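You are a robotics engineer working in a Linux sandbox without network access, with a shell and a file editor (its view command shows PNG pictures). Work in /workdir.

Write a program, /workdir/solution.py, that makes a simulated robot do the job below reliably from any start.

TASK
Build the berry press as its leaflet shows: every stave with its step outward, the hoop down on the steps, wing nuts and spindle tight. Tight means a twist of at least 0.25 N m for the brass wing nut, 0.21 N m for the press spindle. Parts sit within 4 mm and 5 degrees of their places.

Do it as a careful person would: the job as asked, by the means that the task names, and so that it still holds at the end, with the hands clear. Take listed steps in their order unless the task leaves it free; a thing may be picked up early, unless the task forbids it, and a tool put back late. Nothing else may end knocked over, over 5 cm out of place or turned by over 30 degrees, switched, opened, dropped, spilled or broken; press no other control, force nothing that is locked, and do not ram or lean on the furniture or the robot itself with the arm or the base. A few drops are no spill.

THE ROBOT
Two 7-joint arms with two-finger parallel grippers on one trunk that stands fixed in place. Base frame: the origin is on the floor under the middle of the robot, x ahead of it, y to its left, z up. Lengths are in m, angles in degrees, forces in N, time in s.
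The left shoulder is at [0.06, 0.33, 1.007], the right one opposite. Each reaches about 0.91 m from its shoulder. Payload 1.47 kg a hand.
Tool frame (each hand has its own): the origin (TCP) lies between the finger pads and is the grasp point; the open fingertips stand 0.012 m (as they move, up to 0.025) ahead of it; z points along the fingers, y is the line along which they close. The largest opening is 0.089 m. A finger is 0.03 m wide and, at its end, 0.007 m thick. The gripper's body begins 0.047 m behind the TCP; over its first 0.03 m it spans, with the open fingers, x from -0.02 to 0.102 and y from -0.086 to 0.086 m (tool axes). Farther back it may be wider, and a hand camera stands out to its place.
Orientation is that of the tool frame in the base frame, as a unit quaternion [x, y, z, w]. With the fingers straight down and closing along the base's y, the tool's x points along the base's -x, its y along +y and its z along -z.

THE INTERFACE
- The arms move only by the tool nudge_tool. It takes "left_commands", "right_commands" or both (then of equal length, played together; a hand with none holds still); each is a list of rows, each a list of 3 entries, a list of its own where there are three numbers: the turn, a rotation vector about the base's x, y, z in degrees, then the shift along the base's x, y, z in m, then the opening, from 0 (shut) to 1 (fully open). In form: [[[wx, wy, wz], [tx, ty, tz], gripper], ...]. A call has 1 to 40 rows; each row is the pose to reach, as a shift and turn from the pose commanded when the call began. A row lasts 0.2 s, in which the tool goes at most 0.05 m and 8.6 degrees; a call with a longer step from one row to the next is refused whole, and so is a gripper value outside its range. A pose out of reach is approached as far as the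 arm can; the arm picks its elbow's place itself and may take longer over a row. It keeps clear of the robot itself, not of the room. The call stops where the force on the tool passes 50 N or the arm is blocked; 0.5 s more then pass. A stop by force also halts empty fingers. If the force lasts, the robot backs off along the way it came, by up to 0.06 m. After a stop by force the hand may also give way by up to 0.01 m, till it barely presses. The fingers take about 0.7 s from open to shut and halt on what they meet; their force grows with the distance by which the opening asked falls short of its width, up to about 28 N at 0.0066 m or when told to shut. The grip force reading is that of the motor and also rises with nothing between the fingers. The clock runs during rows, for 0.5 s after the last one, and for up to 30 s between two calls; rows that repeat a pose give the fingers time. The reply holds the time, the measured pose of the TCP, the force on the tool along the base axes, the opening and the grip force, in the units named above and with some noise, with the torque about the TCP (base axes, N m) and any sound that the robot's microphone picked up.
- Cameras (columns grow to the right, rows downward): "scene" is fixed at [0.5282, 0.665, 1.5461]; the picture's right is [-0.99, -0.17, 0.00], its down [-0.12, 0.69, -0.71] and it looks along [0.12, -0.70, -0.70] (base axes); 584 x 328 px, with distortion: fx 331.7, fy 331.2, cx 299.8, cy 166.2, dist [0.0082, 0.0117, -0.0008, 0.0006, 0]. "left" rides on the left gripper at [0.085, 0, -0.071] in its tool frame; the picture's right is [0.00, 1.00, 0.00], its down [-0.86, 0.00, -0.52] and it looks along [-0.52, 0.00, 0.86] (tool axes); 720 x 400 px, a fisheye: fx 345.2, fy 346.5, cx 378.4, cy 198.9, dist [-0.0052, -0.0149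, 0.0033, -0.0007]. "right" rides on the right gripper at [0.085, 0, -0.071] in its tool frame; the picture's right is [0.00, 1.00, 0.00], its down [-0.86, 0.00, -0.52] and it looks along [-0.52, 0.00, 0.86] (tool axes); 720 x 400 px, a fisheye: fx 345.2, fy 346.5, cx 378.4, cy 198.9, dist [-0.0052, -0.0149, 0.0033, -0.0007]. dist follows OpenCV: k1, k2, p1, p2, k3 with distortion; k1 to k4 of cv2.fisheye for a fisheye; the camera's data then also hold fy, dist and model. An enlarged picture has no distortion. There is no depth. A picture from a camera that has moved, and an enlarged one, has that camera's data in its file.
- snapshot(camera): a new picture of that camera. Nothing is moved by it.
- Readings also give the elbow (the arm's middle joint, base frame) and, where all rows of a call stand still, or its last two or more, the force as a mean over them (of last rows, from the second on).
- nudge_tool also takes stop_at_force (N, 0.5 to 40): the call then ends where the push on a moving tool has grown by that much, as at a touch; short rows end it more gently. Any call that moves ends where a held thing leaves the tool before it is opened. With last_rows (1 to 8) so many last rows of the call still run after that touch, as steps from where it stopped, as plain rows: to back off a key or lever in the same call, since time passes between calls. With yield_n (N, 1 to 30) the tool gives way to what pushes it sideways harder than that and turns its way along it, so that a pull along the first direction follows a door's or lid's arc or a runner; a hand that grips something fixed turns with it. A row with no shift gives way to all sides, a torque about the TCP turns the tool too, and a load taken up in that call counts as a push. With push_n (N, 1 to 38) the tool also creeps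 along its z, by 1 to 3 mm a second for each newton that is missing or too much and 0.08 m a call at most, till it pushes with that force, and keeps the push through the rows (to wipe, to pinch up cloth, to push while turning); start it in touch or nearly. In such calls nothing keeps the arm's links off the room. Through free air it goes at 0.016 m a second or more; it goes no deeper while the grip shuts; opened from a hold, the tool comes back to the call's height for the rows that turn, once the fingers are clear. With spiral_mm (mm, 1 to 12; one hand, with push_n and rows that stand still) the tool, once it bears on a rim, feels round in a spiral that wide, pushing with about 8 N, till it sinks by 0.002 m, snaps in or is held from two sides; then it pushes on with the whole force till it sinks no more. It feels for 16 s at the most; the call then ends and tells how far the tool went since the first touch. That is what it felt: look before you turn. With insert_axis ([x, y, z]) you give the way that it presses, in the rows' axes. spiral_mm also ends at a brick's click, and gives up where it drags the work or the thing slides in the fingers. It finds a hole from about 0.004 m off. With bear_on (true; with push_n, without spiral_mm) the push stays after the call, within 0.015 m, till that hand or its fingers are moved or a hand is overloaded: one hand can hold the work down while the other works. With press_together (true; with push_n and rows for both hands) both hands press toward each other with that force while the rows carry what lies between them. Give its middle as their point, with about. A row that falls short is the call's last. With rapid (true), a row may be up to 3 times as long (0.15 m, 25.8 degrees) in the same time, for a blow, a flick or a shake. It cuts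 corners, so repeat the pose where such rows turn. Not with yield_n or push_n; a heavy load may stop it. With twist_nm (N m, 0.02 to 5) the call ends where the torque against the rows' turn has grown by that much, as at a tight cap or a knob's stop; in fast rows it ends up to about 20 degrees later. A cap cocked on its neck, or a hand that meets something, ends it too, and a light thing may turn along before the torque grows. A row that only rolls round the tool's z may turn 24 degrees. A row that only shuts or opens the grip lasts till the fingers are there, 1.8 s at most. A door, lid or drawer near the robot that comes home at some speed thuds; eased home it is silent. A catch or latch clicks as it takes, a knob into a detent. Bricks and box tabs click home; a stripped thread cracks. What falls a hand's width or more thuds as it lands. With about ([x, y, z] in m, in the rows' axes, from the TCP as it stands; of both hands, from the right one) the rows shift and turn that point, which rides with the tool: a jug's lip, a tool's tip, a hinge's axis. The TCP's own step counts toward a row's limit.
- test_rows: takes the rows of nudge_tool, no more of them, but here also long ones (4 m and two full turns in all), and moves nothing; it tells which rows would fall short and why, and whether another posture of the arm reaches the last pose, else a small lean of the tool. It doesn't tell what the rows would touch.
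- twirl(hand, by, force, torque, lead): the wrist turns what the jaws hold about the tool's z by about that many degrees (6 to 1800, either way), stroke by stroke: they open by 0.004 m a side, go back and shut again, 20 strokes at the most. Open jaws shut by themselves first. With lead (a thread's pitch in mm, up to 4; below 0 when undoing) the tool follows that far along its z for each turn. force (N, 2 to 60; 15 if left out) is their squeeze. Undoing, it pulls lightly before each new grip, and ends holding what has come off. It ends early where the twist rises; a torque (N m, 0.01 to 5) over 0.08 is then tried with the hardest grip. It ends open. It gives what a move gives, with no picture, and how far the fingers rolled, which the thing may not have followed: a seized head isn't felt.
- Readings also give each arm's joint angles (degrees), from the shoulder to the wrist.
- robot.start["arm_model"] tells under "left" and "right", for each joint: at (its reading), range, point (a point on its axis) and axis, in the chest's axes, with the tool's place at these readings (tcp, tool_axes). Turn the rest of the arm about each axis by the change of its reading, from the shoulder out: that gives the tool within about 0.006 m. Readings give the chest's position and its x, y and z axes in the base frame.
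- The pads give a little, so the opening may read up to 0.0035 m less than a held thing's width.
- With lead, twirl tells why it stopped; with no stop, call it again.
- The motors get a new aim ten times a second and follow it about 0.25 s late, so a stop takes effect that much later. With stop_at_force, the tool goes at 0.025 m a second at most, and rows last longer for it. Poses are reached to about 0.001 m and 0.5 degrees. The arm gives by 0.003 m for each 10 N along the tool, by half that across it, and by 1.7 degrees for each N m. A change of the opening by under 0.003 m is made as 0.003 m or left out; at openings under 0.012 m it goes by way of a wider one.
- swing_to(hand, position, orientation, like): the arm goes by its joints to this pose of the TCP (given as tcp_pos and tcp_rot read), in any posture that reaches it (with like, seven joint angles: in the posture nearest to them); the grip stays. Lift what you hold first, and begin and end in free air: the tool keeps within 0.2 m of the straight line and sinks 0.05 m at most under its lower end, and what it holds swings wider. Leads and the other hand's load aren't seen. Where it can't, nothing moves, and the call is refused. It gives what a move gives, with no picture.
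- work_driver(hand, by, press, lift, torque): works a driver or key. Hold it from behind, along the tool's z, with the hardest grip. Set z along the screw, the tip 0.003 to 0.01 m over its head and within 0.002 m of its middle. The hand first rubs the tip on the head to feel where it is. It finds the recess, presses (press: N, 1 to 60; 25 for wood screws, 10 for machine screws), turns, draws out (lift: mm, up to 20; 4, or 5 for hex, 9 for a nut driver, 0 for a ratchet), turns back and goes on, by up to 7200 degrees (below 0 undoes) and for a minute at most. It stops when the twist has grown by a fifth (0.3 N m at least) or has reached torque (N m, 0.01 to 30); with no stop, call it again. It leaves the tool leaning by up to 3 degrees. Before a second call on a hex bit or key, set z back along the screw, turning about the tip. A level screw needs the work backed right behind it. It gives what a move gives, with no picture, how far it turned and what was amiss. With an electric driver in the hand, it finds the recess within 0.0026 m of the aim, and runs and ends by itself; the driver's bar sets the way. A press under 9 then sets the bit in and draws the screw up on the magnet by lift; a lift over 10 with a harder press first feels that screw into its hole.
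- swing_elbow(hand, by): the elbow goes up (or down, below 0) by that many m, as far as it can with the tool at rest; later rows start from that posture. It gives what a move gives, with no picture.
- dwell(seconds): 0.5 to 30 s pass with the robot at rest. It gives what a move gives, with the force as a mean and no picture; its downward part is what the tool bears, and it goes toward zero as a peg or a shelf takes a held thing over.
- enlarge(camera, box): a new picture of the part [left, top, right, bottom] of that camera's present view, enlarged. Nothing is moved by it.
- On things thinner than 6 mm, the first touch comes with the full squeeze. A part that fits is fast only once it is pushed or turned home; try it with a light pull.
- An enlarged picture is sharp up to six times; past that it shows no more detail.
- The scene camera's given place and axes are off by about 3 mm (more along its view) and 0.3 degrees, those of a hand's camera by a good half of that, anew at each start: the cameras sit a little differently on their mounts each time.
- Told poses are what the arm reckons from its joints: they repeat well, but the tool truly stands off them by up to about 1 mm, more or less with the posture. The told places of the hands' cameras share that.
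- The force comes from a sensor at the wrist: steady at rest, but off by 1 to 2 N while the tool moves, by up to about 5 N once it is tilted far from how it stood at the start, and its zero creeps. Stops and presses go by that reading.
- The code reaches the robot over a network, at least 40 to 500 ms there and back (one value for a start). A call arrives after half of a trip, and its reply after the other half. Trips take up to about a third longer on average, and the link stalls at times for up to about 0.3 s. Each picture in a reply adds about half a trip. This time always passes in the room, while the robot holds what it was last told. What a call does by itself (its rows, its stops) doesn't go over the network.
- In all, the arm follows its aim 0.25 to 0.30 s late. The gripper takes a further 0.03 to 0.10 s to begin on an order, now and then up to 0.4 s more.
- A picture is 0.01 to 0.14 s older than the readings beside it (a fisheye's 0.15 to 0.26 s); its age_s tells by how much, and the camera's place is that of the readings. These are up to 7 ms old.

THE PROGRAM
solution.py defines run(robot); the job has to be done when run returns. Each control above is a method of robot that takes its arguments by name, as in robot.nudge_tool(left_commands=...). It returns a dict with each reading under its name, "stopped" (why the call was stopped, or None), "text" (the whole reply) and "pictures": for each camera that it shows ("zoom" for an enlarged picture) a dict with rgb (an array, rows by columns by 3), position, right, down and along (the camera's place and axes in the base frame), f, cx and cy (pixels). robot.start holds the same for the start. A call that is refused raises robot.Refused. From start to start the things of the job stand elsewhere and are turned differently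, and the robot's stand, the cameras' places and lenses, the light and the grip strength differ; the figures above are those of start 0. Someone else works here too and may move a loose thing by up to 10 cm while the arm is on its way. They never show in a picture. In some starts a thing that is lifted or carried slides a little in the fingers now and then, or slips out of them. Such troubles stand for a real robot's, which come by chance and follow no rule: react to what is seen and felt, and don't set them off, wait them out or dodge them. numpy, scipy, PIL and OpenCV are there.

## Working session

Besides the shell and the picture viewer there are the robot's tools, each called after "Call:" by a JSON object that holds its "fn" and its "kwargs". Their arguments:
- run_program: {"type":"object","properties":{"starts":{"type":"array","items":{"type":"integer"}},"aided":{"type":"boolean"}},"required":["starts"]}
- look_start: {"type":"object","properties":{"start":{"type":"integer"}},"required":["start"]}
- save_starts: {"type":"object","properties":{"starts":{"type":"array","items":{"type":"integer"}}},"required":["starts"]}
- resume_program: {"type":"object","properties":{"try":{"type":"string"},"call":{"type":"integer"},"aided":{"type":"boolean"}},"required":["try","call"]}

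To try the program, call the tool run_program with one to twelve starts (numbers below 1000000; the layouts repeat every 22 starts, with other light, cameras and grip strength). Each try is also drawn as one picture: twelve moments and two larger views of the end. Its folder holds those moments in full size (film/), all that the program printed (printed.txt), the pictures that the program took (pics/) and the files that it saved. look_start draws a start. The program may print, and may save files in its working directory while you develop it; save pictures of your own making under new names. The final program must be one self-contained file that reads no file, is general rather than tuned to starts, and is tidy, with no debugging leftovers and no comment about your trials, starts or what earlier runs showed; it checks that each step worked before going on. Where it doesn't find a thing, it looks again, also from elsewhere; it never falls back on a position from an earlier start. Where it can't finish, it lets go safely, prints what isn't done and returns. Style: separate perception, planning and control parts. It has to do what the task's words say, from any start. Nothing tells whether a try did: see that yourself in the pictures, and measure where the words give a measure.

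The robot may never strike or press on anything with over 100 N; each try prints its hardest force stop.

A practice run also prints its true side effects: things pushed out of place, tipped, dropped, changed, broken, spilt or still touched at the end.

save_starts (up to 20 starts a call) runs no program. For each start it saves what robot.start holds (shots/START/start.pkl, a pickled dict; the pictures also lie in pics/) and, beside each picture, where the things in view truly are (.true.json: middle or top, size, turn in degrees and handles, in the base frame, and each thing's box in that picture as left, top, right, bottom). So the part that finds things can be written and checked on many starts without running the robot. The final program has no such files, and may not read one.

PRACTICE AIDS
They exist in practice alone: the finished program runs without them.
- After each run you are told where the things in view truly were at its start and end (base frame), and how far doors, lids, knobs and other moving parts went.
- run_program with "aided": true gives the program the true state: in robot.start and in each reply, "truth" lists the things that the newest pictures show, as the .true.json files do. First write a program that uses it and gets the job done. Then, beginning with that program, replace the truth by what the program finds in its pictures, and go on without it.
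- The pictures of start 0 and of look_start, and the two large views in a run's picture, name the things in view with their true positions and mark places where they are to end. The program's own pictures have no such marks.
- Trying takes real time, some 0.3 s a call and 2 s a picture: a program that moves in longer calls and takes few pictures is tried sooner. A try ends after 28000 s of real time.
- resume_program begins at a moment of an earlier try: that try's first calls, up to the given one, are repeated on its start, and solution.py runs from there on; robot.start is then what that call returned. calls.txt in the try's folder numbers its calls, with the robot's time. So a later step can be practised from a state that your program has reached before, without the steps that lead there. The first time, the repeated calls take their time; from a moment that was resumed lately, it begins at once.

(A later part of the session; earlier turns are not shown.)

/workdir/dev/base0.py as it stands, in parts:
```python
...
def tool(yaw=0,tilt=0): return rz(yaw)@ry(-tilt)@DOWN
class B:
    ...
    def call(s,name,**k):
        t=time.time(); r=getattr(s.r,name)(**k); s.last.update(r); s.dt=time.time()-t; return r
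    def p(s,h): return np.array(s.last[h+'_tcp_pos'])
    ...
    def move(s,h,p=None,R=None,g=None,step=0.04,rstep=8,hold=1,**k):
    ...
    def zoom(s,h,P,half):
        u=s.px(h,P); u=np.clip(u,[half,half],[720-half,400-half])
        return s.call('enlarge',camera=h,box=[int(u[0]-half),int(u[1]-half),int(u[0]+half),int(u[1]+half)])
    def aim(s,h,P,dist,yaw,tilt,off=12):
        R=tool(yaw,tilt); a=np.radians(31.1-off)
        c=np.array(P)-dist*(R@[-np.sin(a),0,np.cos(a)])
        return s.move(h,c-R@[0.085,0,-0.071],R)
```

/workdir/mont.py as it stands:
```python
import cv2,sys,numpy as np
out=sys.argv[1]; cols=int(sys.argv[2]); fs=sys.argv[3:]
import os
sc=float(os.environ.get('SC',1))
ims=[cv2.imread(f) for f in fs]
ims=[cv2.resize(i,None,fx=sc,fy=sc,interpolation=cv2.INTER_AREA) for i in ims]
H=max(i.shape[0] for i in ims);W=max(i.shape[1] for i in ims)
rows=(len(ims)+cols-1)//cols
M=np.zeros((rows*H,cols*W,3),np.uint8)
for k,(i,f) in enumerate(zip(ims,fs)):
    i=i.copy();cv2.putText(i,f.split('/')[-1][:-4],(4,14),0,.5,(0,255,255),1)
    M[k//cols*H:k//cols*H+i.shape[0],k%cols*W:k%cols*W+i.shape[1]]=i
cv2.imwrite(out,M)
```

```bash
cd /workdir && grep '^0.77' runs/005_start0/printed.txt | tr '{' '\n' | cut -c1-150 | grep -v stave; python3 -c "
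import cv2,numpy as np
a=cv2.imread('runs/005_start0/pics/004_zoom.png')[::-1,::-1]
b=np.vstack([cv2.imread('runs/005_start0/pics/003_right.png'),cv2.imread('runs/005_start0/pics/008_right.png')])[40:760]
cv2.imwrite('tmp/m.png',np.hstack([a,b]))"
```

```text
0.774817705154419 [
'name': 'berry press pan', 'centre': [0.757, -0.015, 0.825], 'size': [0.252, 0.217, 0.171], 'yaw': -93.0, 'tilt': 0, 'foot_top_z': [0.74, 0.911]}, 
'name': 'steel hoop', 'centre': [0.772, 0.246, 0.748], 'size': [0.151, 0.151, 0.016], 'yaw': -24.0, 'tilt': 0, 'foot_top_z': [0.74, 0.756]}, 
'name': 'round pressing plate', 'centre': [0.739, -0.238, 0.766], 'size': [0.113, 0.113, 0.052], 'yaw': -9.0, 'tilt': 0, 'foot_top_z': [0.74, 0.792]},
'name': 'oak cross beam', 'centre': [0.566, 0.034, 0.754], 'size': [0.256, 0.032, 0.028], 'yaw': -73.0, 'tilt': 0, 'foot_top_z': [0.74, 0.768]}]
```

View /workdir/tmp/m.png

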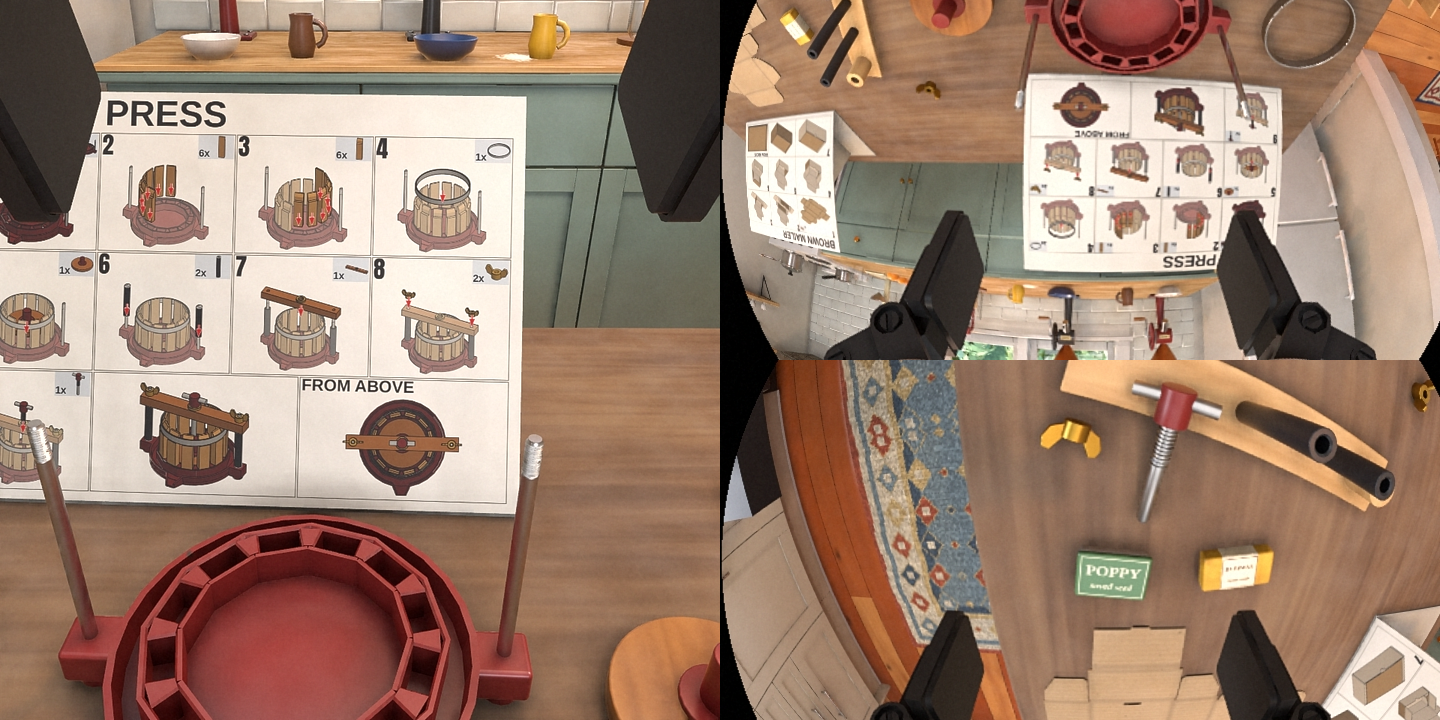

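```bash
cd /workdir && cat dev/base0.py > solution.py; cat >> solution.py <<'E'
def run(robot):
    b=B(robot)
    b.move('left',[0.42,0.3,1.08],tool(30,0))
    pan=np.array([0.738,0,0.76])
    b.move('right',[0.66,0.0,1.06],tool(0,30))
    b.call('enlarge',camera='right',box=[300,90,440,230])
    b.call('enlarge',camera='right',box=[400,90,560,250])
    b.aim('right',pan,0.33,20,15);b.zoom('right',pan,140)
    b.zoom('right',pan+[-.06,0,0],55)
    b.aim('right',pan,0.3,-30,10);b.zoom('right',pan,150)
    b.zoom('right',pan+[0,.06,0],55)
    b.aim('right',pan+[0,0,.06],0.36,0,30);b.zoom('right',pan+[0,0,.06],140)
    b.zoom('right',[0.738,-0.11,0.9],45)
    b.move('right',[0.6,-0.05,1.0],tool(-90,0));b.call('snapshot',camera='right')
    b.move('right',[0.64,-0.02,0.97],tool(-180,-25));b.call('snapshot',camera='right');b.zoom('right',pan,140)
    b.zoom('right',pan+[-.06,0,0],55)
    b.zoom('right',[0.56,0,0.76],140)
    b.move('right',[0.55,-0.04,0.9],tool(-180,0));b.zoom('right',[0.56,-0.05,0.76],130)
    b.move('right',[0.55,-0.1,1.0],tool(-90,0))
    rack=[0.59,-0.235,0.8]
    b.aim('right',rack,0.26,-90,20);b.zoom('right',rack,120)
    b.aim('right',rack,0.26,-45,25);b.zoom('right',rack,120)
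    b.aim('right',rack,0.24,0,35);b.zoom('right',rack,130);b.zoom('right',[0.55,-0.235,0.83],60)
    b.move('right',[0.55,-0.25,1.0],tool(-10,20))
    pl=[0.795,-0.225,0.76]
    b.aim('right',pl,0.25,-10,20);b.zoom('right',pl,100)
    bd=[0.68,-0.40,0.78]
    b.aim('right',bd,0.3,-40,10);b.zoom('right',bd,180)
    b.aim('right',bd,0.3,-90,10);b.zoom('right',bd,180);b.call('snapshot',camera='right')
    b.aim('right',[0.6,-0.40,0.76],0.28,-180,-10);b.zoom('right',[0.6,-0.40,0.76],180)
    sp=[0.52,-0.39,0.75]
    b.aim('right',sp,0.22,-180,-15);b.zoom('right',sp,110)
    b.move('right',[0.5,-0.4,0.98],tool(-90,0))
    b.aim('right',sp,0.2,-270,20) if 0 else None
    b.move('right',[0.45,-0.15,1.05],tool(-90,0))
    # gripper portraits
    b.move('left',[0.45,0.15,1.08],tool(90,0))
    b.move('left',[0.45,0.15,1.08],tool(200,0))
    b.move('left',[0.45,0.15,1.08],tool(270,0))
    b.aim('left',[0.45,-0.15,1.10],0.33,270,65)
    for yaw in (-180,-90):
        for g in (1,0.3,0):
            b.move('right',[0.45,-0.15,1.05],tool(yaw,0),g=g,hold=4)
            b.zoom('left',[0.45,-0.15,1.10],120)
            if yaw==-90: b.call('snapshot',camera='right')
    print(' '*3000)
E
```

```text
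(no output)
```

Call:
{"fn": "run_program", "kwargs": {"starts": [15]}}

```text
start 15: the program ran to its end; ended at 100 s after 63 calls; force stops 0; side effects: none; picture: runs/006_start15/film.png
truly, at the start (base frame, m): berry press pan middle [0.73, 0.0, 0.825], turned -90.0 degrees; oak stave middle [0.562, 0.283, 0.8], turned 0.0 degrees; oak stave middle [0.562, 0.235, 0.8], turned 0.0 degrees; oak stave middle [0.562, 0.187, 0.8], turned 0.0 degrees; oak stave middle [0.618, 0.283, 0.8], turned 0.0 degrees; oak stave middle [0.618, 0.235, 0.8], turned 0.0 degrees; oak stave middle [0.618, 0.187, 0.8], turned 0.0 degrees; oak stave middle [0.562, -0.187, 0.8], turned -180.0 degrees; oak stave middle [0.562, -0.235, 0.8], turned -180.0 degrees; oak stave middle [0.562, -0.283, 0.8], turned -180.0 degrees; oak stave middle [0.618, -0.187, 0.8], turned -180.0 degrees; oak stave middle [0.618, -0.235, 0.8], turned -180.0 degrees; oak stave middle [0.618, -0.283, 0.8], turned -180.0 degrees; steel hoop middle [0.765, 0.245, 0.748], turned -90.0 degrees; round pressing plate middle [0.795, -0.225, 0.766], turned 137.0 degrees; oak cross beam middle [0.56, 0.0, 0.754], turned -90.0 degrees
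truly, at the end (base frame, m): berry press pan middle [0.73, 0.0, 0.825], turned -90.0 degrees; oak stave middle [0.562, 0.283, 0.8], turned 0.0 degrees; oak stave middle [0.562, 0.235, 0.8], turned 0.0 degrees; oak stave middle [0.562, 0.187, 0.8], turned 0.0 degrees; oak stave middle [0.618, 0.283, 0.8], turned 0.0 degrees; oak stave middle [0.618, 0.235, 0.8], turned 0.0 degrees; oak stave middle [0.618, 0.187, 0.8], turned 0.0 degrees; oak stave middle [0.562, -0.187, 0.8], turned -180.0 degrees; oak stave middle [0.562, -0.235, 0.8], turned -180.0 degrees; oak stave middle [0.562, -0.283, 0.8], turned -180.0 degrees; oak stave middle [0.618, -0.187, 0.8], turned -180.0 degrees; oak stave middle [0.618, -0.235, 0.8], turned -180.0 degrees; oak stave middle [0.618, -0.283, 0.8], turned -180.0 degrees; steel hoop middle [0.765, 0.245, 0.748], turned -90.0 degrees; round pressing plate middle [0.795, -0.225, 0.766], turned 137.0 degrees; oak cross beam middle [0.56, 0.0, 0.754], turned -90.0 degrees
```

```bash
cd /workdir && grep -v "None t" runs/006_start15/printed.txt | cut -c1-330 | sed 's/F \[.* q/q/'; cd runs/006_start15/pics; ls *.png | tr '\n' ' '; F=($(ls *_zoom.png)); SC=0.85 python3 /workdir/mont.py /workdir/tmp/m.png 3 ${F[@]:0:9};  SC=0.85 python3 /workdir/mont.py /workdir/tmp/m2.png 3 ${F[@]:9:9};  SC=0.7 python3 /workdir/mont.py /workdir/tmp/m3.png 3 ${F[@]:18:9}
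```

```text
                                                                                                                                                                                                                                                                                                                                          
000_left.png 000_right.png 000_scene.png 004_zoom.png 005_zoom.png 007_zoom.png 008_zoom.png 011_zoom.png 012_zoom.png 014_zoom.png 015_zoom.png 018_right.png 020_right.png 021_zoom.png 023_zoom.png 024_zoom.png 026_zoom.png 030_zoom.png 032_zoom.png 035_zoom.png 036_zoom.png 040_zoom.png 043_zoom.png 045_zoom.png 046_right.png 049_zoom.png 051_zoom.png 063_zoom.png 065_zoom.png 067_zoom.png 070_zoom.png 071_right.png 074_zoom.png 075_right.png 078_zoom.png 079_right.png 
```

View /workdir/tmp/m.png

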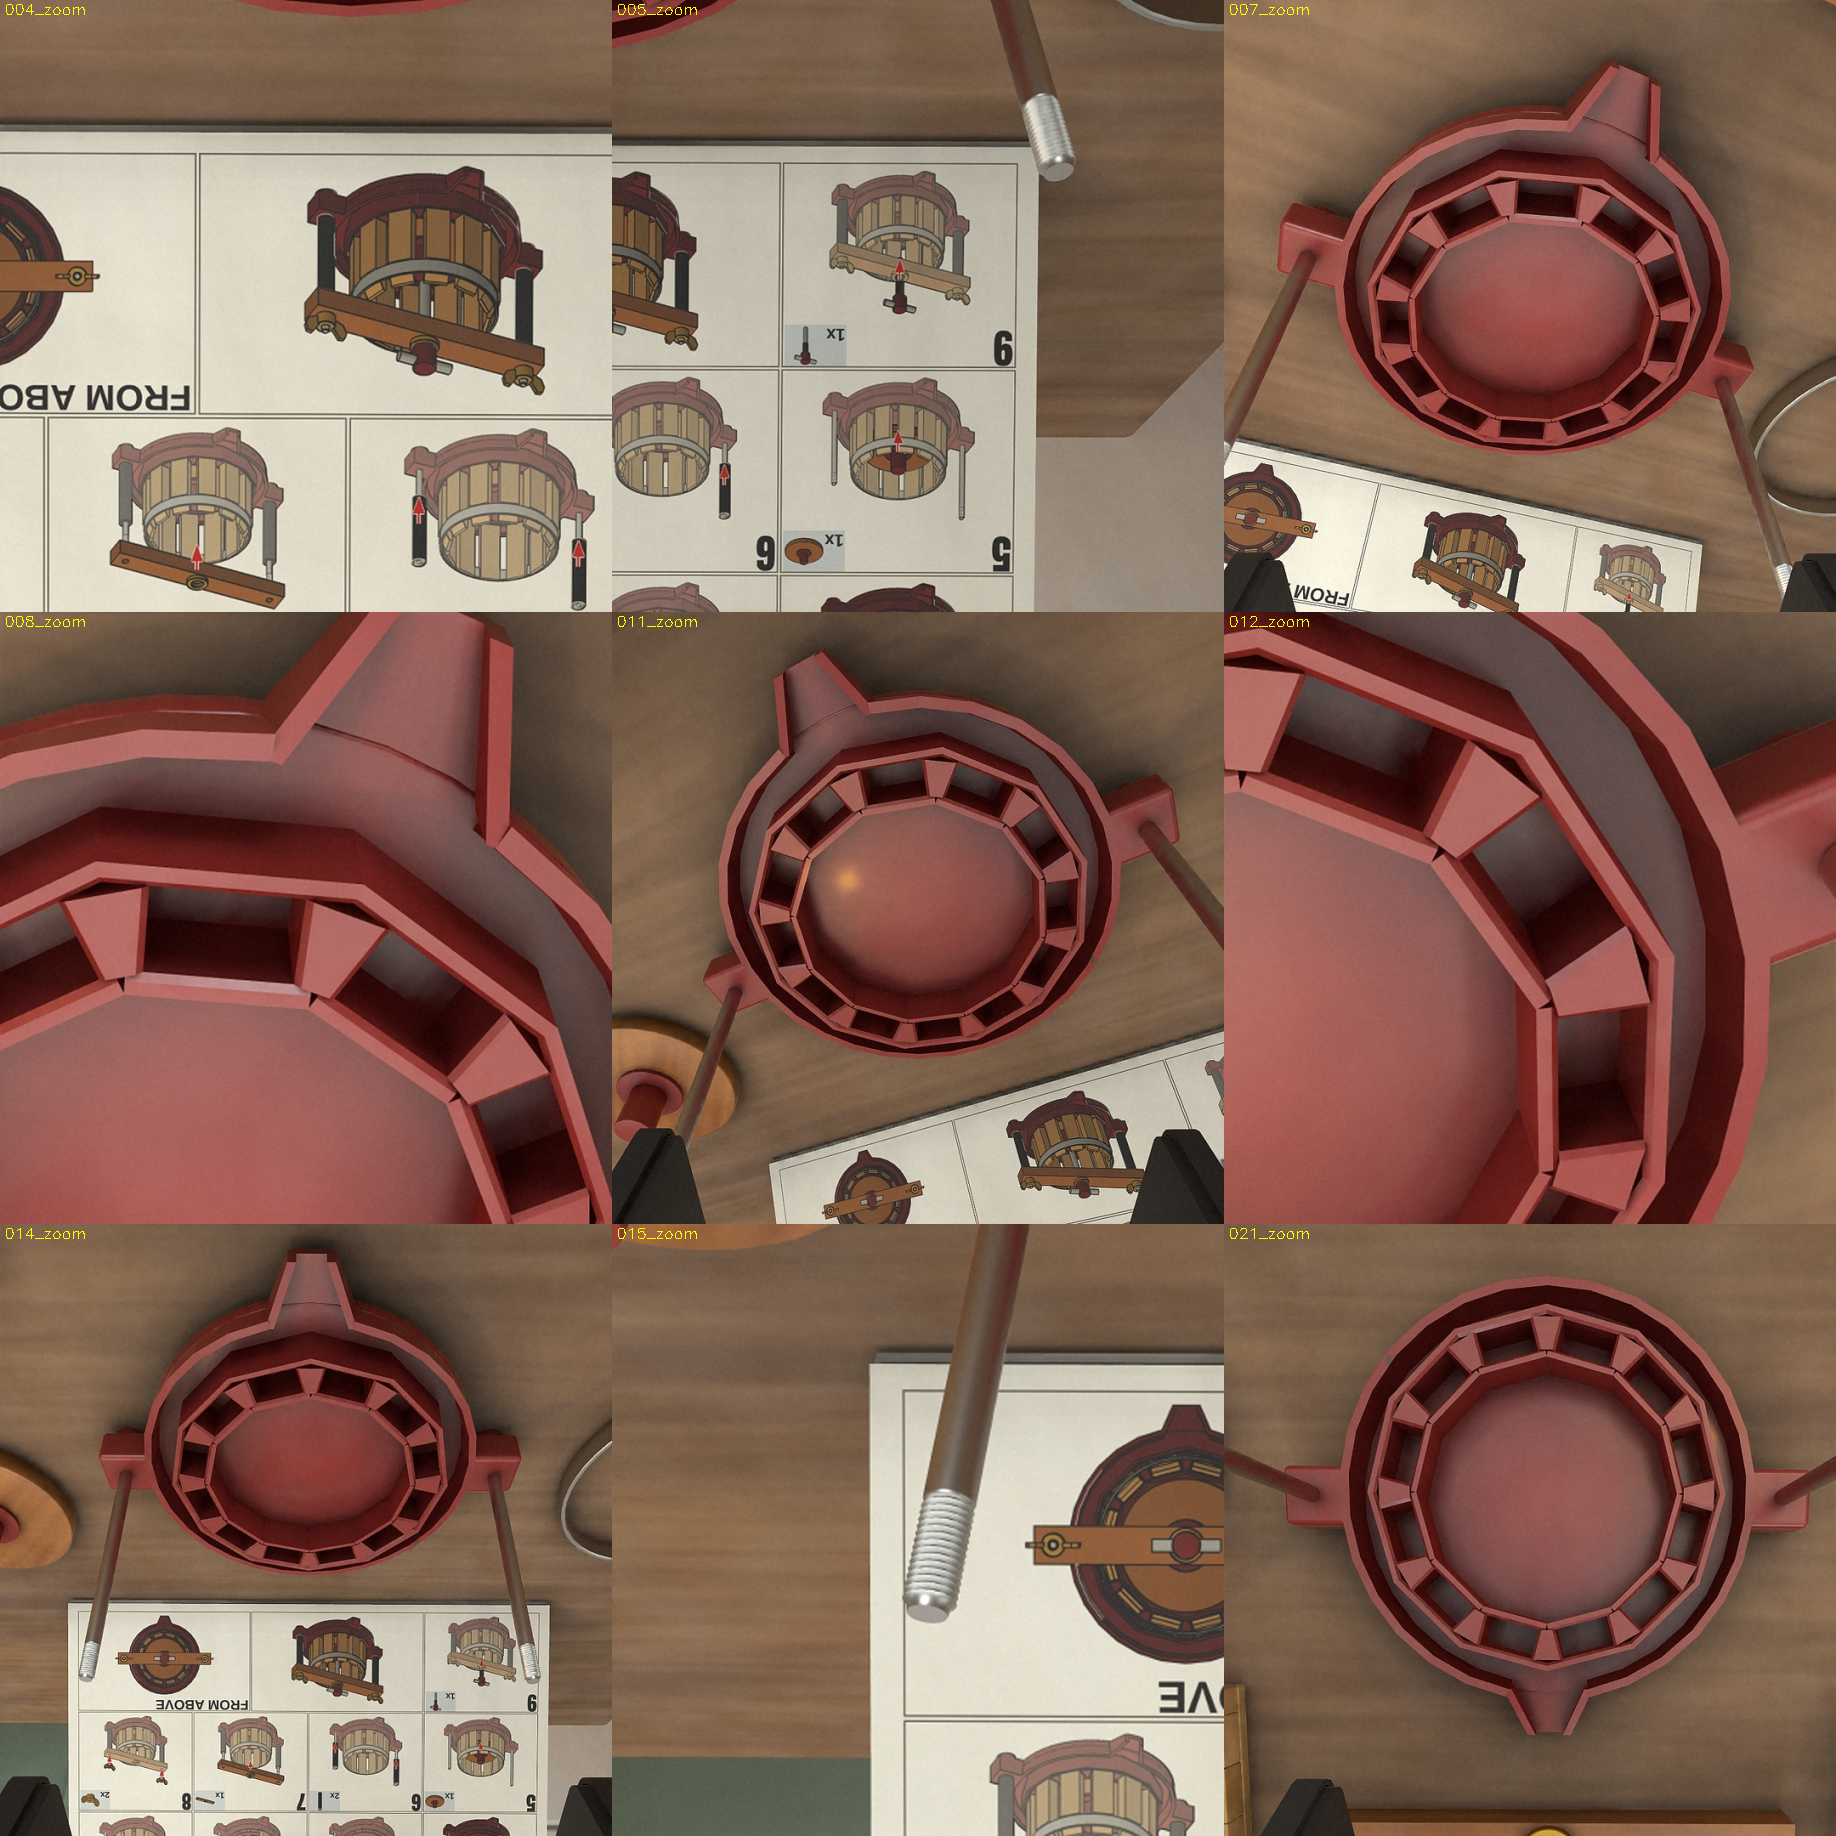

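View /workdir/tmp/m2.png

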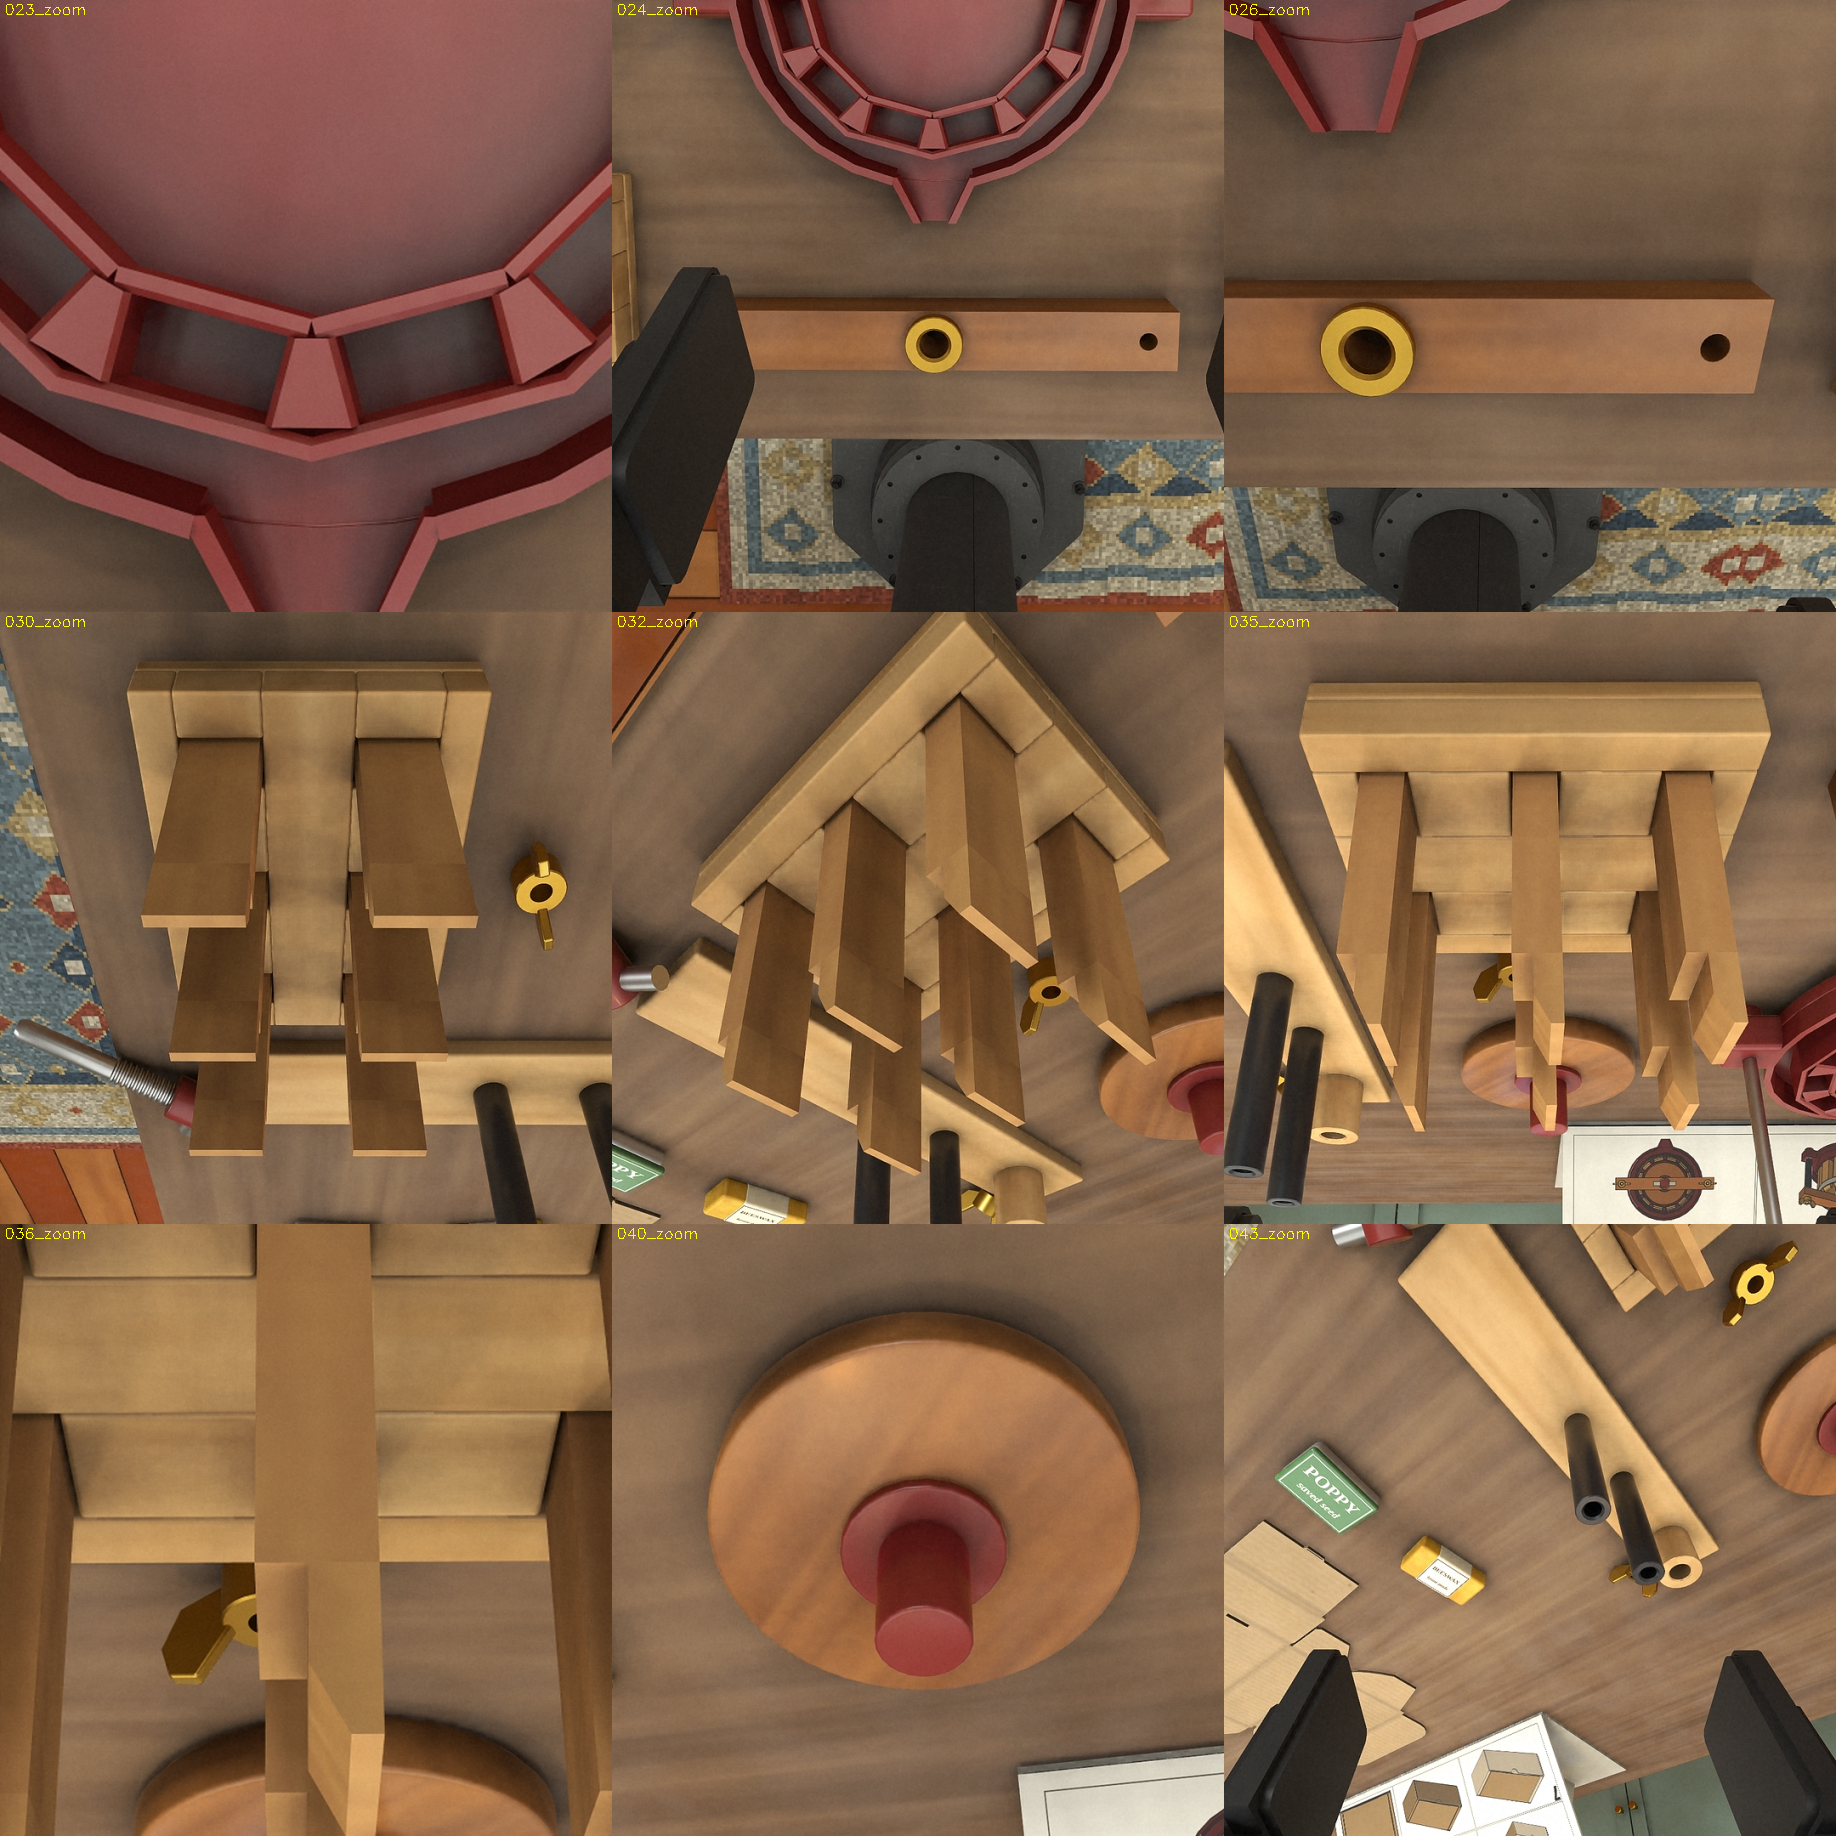

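View /workdir/tmp/m3.png

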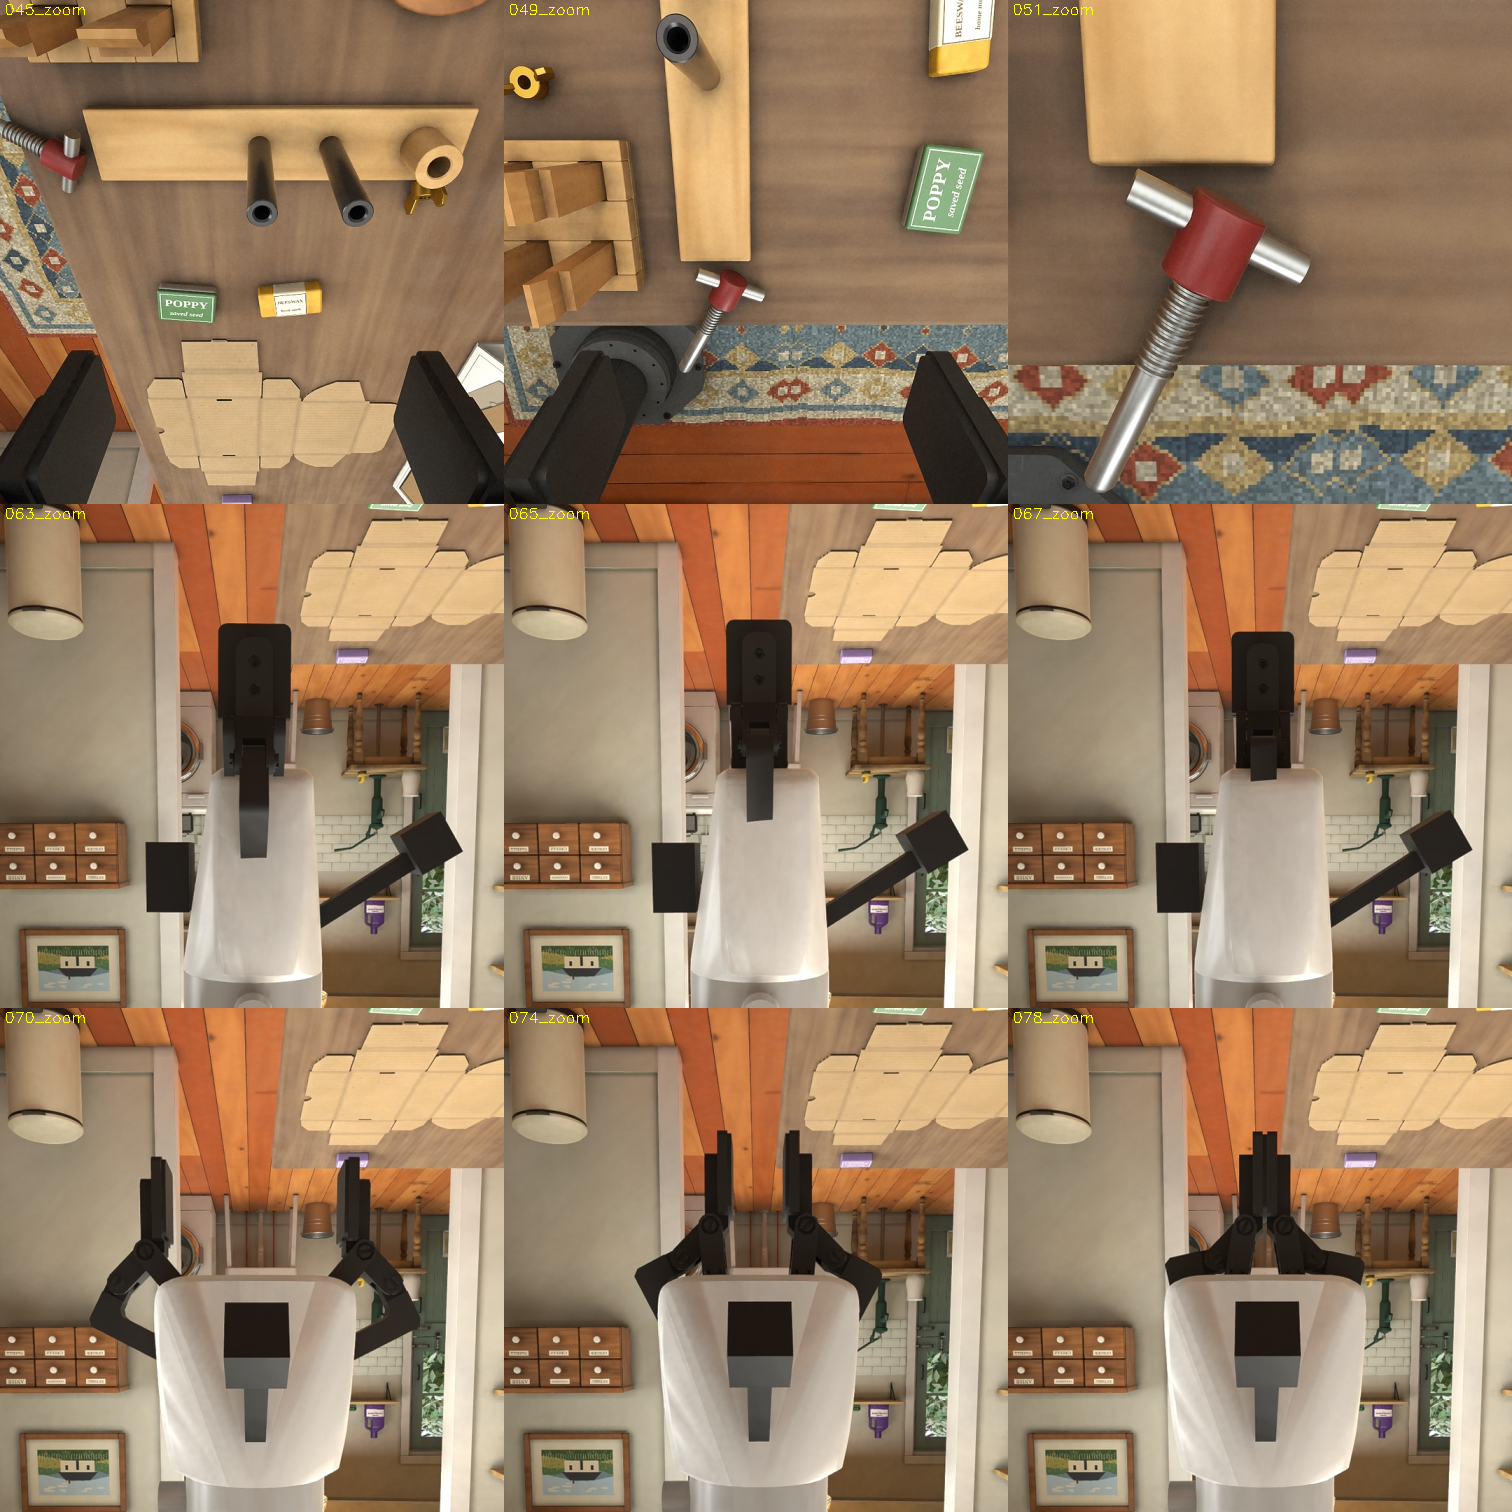

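```bash
cd /workdir && cat > dev/meas.py <<'E'
import json,cv2,numpy as np,pickle,os
from scipy.spatial.transform import Rotation as Rot
from scipy.optimize import least_squares
class V:
    def __init__(s,f,corr=np.zeros(6)):
        s.j=j=json.load(open(f+'.json')); s.im=cv2.imread(f+'.png')
        R=np.array([j['right'],j['down'],j['along']]).T
        u,_,vt=np.linalg.svd(R); s.R0=u@vt; s.p0=np.array(j['position']); s.f=j['f']; s.c=np.array([j['cx'],j['cy']]); s.set(corr)
    def set(s,c):
        s.R=s.R0@Rot.from_rotvec(c[3:6]).as_matrix(); s.p=s.p0+s.R0@c[:3]
        s.f=s.j['f']*(1+(c[6] if len(c)>6 else 0)); s.c=np.array([s.j['cx'],s.j['cy']])+(c[7:9] if len(c)>7 else 0)
    def ray(s,u):
        u=np.atleast_2d(u); d=np.c_[(u-s.c)/s.f,np.ones(len(u))]@s.R.T; return d/np.linalg.norm(d,axis=1)[:,None]
    def proj(s,P):
        v=(np.atleast_2d(P)-s.p)@s.R; return v[...,:2]/v[...,2:]*s.f+s.c
    def plane(s,u,z,ax=2):
        d=s.ray(u); return s.p+d*((z-s.p[ax])/d[:,ax])[:,None]
    def ortho(s,o,ex,ey,w,h,res,grid=0.01):
        a,b=np.meshgrid(np.arange(-w/2,w/2,res),np.arange(-h/2,h/2,res))
        P=np.array(o)+a[...,None]*np.array(ex)+b[...,None]*np.array(ey)
        u=s.proj(P).astype(np.float32); im=cv2.remap(s.im,u[...,0],u[...,1],cv2.INTER_CUBIC)
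        if grid:
            g=im.copy()
            for k in range(-40,40):
                x=int(round((k*grid+w/2)/res)); y=int(round((k*grid+h/2)/res))
                cv2.line(g,(x,0),(x,9999),(255,255,0),1); cv2.line(g,(0,y),(9999,y),(255,255,0),1)
            im=cv2.addWeighted(im,.75,g,.25,0)
            for k in range(-40,40):
                x=int(round((k*grid+w/2)/res)); y=int(round((k*grid+h/2)/res))
                cv2.putText(im,str(int(round(k*grid*1000))),(x+1,10),0,.33,(255,255,255));cv2.putText(im,str(int(round(k*grid*1000))),(1,y-1),0,.33,(255,255,255))
        return im
def tri(*obs):
    A=np.zeros((3,3));b=np.zeros(3)
    for v,u in obs:
        d=v.ray(np.array(u,float))[0];M=np.eye(3)-np.outer(d,d);A+=M;b+=M@v.p
    P=np.linalg.solve(A,b); return np.round(P,4),[np.round(v.proj(P)[0]-u,1).tolist() for v,u in obs]
if __name__=='__main__':
    D='runs/006_start15/pics/'
    ids=[4,5,7,8,11,12,14,15,21,23,24,26,30,32,35,40,43,45,49,51]
    vs=[V(D+'%03d_zoom'%i) for i in ids]
    sift=cv2.SIFT_create(contrastThreshold=0.01); ft=[sift.detectAndCompute(v.im,None) for v in vs]
    M=[]
    def err(a,b,ua,ub):
        da,db=a.ray(ua),b.ray(ub); n=np.cross(da,b.p-a.p); n/=np.linalg.norm(n,axis=1)[:,None]; return (n*db).sum(1)*1000
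    for i in range(len(vs)):
        for j in range(i):
            if np.linalg.norm(vs[i].p-vs[j].p)<0.01: continue
            m=[a for a,b in cv2.BFMatcher().knnMatch(ft[i][1],ft[j][1],k=2) if a.distance<.7*b.distance]
            if len(m)<5: continue
            ua=np.array([ft[i][0][a.queryIdx].pt for a in m])-.25;ub=np.array([ft[j][0][a.trainIdx].pt for a in m])-.25
            k=np.abs(err(vs[i],vs[j],ua,ub))<25
            if k.sum()>=5: M.append((i,j,ua[k][:60],ub[k][:60]))
    def res(c):
        for v in vs: v.set(c)
        return np.concatenate([err(vs[i],vs[j],a,b) for i,j,a,b in M])
    print(len(M))
    for n in (6,7,9):
        c=np.zeros(n); print(np.median(np.abs(res(c))))
        for fs in (5,1,.5):
            c=least_squares(res,c,loss='cauchy',f_scale=fs,x_scale='jac').x
        print(np.round(c,5).tolist(),np.median(np.abs(res(c))),len(res(c)))
E
python3 dev/meas.py; cat runs/006_start15/pics/0{07,08,15}_zoom.json
```

```text
44
1.3131925100479114
[-0.00056, -0.00245, -0.00044, 0.00011, 0.00402, -0.00393] 0.5535297753714308 1167
1.3131925100479114
[-0.00025, -0.00247, -0.00163, -0.00044, 0.00306, -0.00391, 0.00203] 0.525950927813601 1167
1.3131925100479114
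[-7e-05, -0.00285, -0.00158, -0.0002, 0.00155, -0.00324, 0.00241, -0.79598, -0.43529] 0.4456941742982945 1167
{"position": [0.5653, -0.0647, 1.0345], "right": [-0.3389, 0.9408, 0.0013], "down": [0.6495, 0.2329, 0.7239], "along": [0.6807, 0.2462, -0.6899], "f": 730.2, "cx": 361.0, "cy": 522.2, "age_s": 0.237}{"position": [0.5653, -0.0647, 1.0344], "right": [-0.3388, 0.9408, 0.0012], "down": [0.6494, 0.233, 0.7239], "along": [0.6808, 0.2461, -0.6899], "f": 1878.3, "cx": 212.6, "cy": 1121.8, "age_s": 0.255}{"position": [0.4665, -0.0004, 1.0567], "right": [0.002, 1.0, -0.0052], "down": [0.4833, 0.0037, 0.8755], "along": [0.8755, -0.0043, -0.4833], "f": 2398.1, "cx": 1223.4, "cy": 412.4, "age_s": 0.247}
```

```bash
cd /workdir && cat > /tmp/a.py <<'E'
import sys; sys.path.insert(0,'dev')
from meas import *
C=np.array([-0.00056, -0.00245, -0.00044, 0.00011, 0.00402, -0.00393])
D='runs/006_start15/pics/'
v={i:V(D+'%03d_zoom'%i,C) for i in [4,5,7,8,11,12,14,15,21,23,24,26,30,32,35,36,40,43,45,49,51]}
def m(x,y,s=612): return np.array([x%s+.5,y%s+.5])*720/s-.5
T=lambda n,*a,s=612: print(n,tri(*[(v[a[k]],m(a[k+1],a[k+2],s)) for k in range(0,len(a),3)]))
T('wedge outer corner',8,386,929,23,352,428)
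T('wedge outer corner',8,311,901,23,272,428)
T('wedge inner',8,300,987,23,295,338)
T('inner wall in',8,308,1008,23,312,320)
T('outer wall out',8,362,885,23,312,460)
T('outer wall foot',8,354,828,11,941,733,14,311,1331)
T('rim in',8,281,763,23,191,511)
T('spout tip top',14,327,1253,24,956,223,11,822,653)
T('rod tip R',15,928,1612,7,1218,470) if 0 else None
T('rod thread L',5,1040,95,7,1780,566,14,527,1642)
T('lug corner',14,520,1441,21,1807,1525,11,1172,788)
T('rod foot L',14,496,1477,21,1780,1496,11,1146,829,7,1721,383)
T('beam corner',24,1180,313,26,1774,299)
T('beam corner',24,1178,371,26,1754,393)
T('beam hole',24,1148,341,26,1715,348)
T('bush',24,933,344,26,1367,351)
T('stave top',30,142,927,32,966,914,35,1738,1022)
T('stave top',30,142,915,32,971,906,35,1747,1022)
T('stave top',30,246,915,32,1035,959,35,1725,1064)
T('stave step',32,926,877,35,1686,952)
T('stave step in',30,152,863,35,1731,952)
T('rack corner',30,127,691,32,966,622,35,1770,733)
T('rack corner',30,491,693,32,1168,857)
T('rack corner',32,692,903,35,1300,733)
T('nut top',30,541,892,32,1051,992,43,1756,1284)
T('wing tip',30,548,945,32,1028,1030,43,1732,1320)
T('tube1',43,1592,1508,35,1243,1170)
T('tube2',43,1647,1573,35,1285,1201)
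T('socket',43,1683,1570,35,1333,1135)
T('board corner',43,1399,1280,32,637,1010)
T('board corner',43,1718,1549,35,1391,1098,32,1081,1176)
T('knob top',40,924,1641,11,630,1131)
ims=[v[21].ortho([.7375,0,.772],[0,-1,0],[-1,0,0],.27,.27,.0003),v[23].ortho([.67,0,.772],[0,-1,0],[-1,0,0],.09,.09,.0001,.005)]
a=np.hstack([i[:900,:900] for i in ims])
ims=[v[51].ortho([.52,-.39,.751],[0,-1,0],[-1,0,0],.135,.135,.00015),v[26].ortho([.56,-0.06,.76],[0,-1,0],[-1,0,0],.18,.18,.0002)]
b=np.hstack([i[:900,:900] for i in ims])
cv2.imwrite('tmp/m.png',np.vstack([a,b]))
E
python3 /tmp/a.py
```

```text
wedge outer corner (array([ 0.6602, -0.0021,  0.7884]), [[-43.8, 3.9], [-39.7, 20.3]])
wedge outer corner (array([6.631e-01, 5.000e-04, 7.702e-01]), [[43.5, 3.9], [42.8, -13.4]])
wedge inner (array([6.768e-01, 2.000e-04, 7.738e-01]), [[16.7, 0.6], [16.8, -6.1]])
inner wall in (array([ 6.790e-01, -4.000e-04,  7.775e-01]), [[-0.7, 0.0], [-0.7, 0.3]])
outer wall out (array([ 6.568e-01, -5.000e-04,  7.774e-01]), [[-0.1, 0.0], [-0.1, 0.1]])
outer wall foot (array([0.6831, 0.0172, 0.6988]), [[2.6, 50.0], [-42.4, 21.4], [34.9, -18.0]])
rim in (array([0.6486, 0.0024, 0.7586]), [[127.7, 38.4], [130.0, -17.0]])
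spout tip top (array([0.6219, 0.0011, 0.7475]), [[-14.5, -4.9], [-27.4, -5.8], [-19.1, 6.2]])
rod thread L (array([0.7408, 0.1133, 0.8866]), [[-0.2, 3.8], [0.6, -3.1], [-0.2, 1.0]])
lug corner (array([0.63  , 0.0261, 0.9717]), [[-143.9, 295.7], [-571.1, 495.8], [-480.6, 240.9]])
rod foot L (array([0.6498, 0.0235, 0.9332]), [[-141.0, 168.6], [-445.8, 324.5], [-345.5, 136.6], [40.2, 94.6]])
beam corner (array([ 0.5753, -0.1288,  0.7602]), [[-0.8, -0.8], [1.1, 1.2]])
beam corner (array([ 0.5401, -0.1319,  0.7531]), [[-0.2, -0.5], [0.2, 0.8]])
beam hole (array([ 0.5577, -0.1143,  0.7555]), [[-0.1, -0.1], [0.1, 0.1]])
bush (array([ 5.608e-01, -4.000e-04,  7.683e-01]), [[0.1, -0.2], [-0.1, 0.4]])
stave top (array([ 0.5495, -0.1825,  0.8531]), [[1.7, -1.7], [-3.3, -0.9], [0.8, 2.0]])
stave top (array([ 0.5495, -0.1801,  0.8525]), [[0.5, 0.9], [0.1, -0.3], [0.6, -0.4]])
stave top (array([ 0.574 , -0.1799,  0.8525]), [[-2.5, 0.4], [3.3, 1.7], [-1.4, -1.6]])
stave step (array([ 0.5493, -0.1942,  0.8307]), [[0.0, 0.2], [0.1, -0.1]])
stave step in (array([ 0.5493, -0.181 ,  0.8301]), [[2.3, 3.4], [3.2, -2.3]])
rack corner (array([ 0.5353, -0.1655,  0.763 ]), [[1.5, 1.1], [-0.9, -0.9], [1.3, -0.1]])
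rack corner (array([ 0.6448, -0.166 ,  0.7608]), [[-0.1, -0.8], [-0.4, 0.6]])
rack corner (array([ 0.5353, -0.3046,  0.7628]), [[0.0, 0.4], [0.2, -0.5]])
nut top (array([ 0.6806, -0.2429,  0.7522]), [[-1.0, 0.7], [-0.1, -0.9], [0.8, 0.9]])
wing tip (array([ 0.6861, -0.2615,  0.7607]), [[-1.9, -0.5], [-0.9, -0.4], [1.4, 1.6]])
tube1 (array([ 0.6828, -0.3639,  0.8517]), [[1.1, -0.3], [-1.4, -0.1]])
tube2 (array([ 0.7385, -0.3643,  0.8513]), [[2.0, -0.4], [-2.3, -0.3]])
socket (array([ 0.8065, -0.3626,  0.7909]), [[-1.6, 0.3], [1.7, 0.4]])
board corner (array([ 0.5558, -0.3925,  0.7495]), [[0.5, 0.2], [-0.6, -0.1]])
board corner (array([ 0.8441, -0.3376,  0.7486]), [[0.2, -0.9], [-1.6, -0.3], [1.4, 0.8]])
knob top (array([ 0.7927, -0.2246,  0.7926]), [[0.0, 1.4], [-0.1, -0.5]])
```

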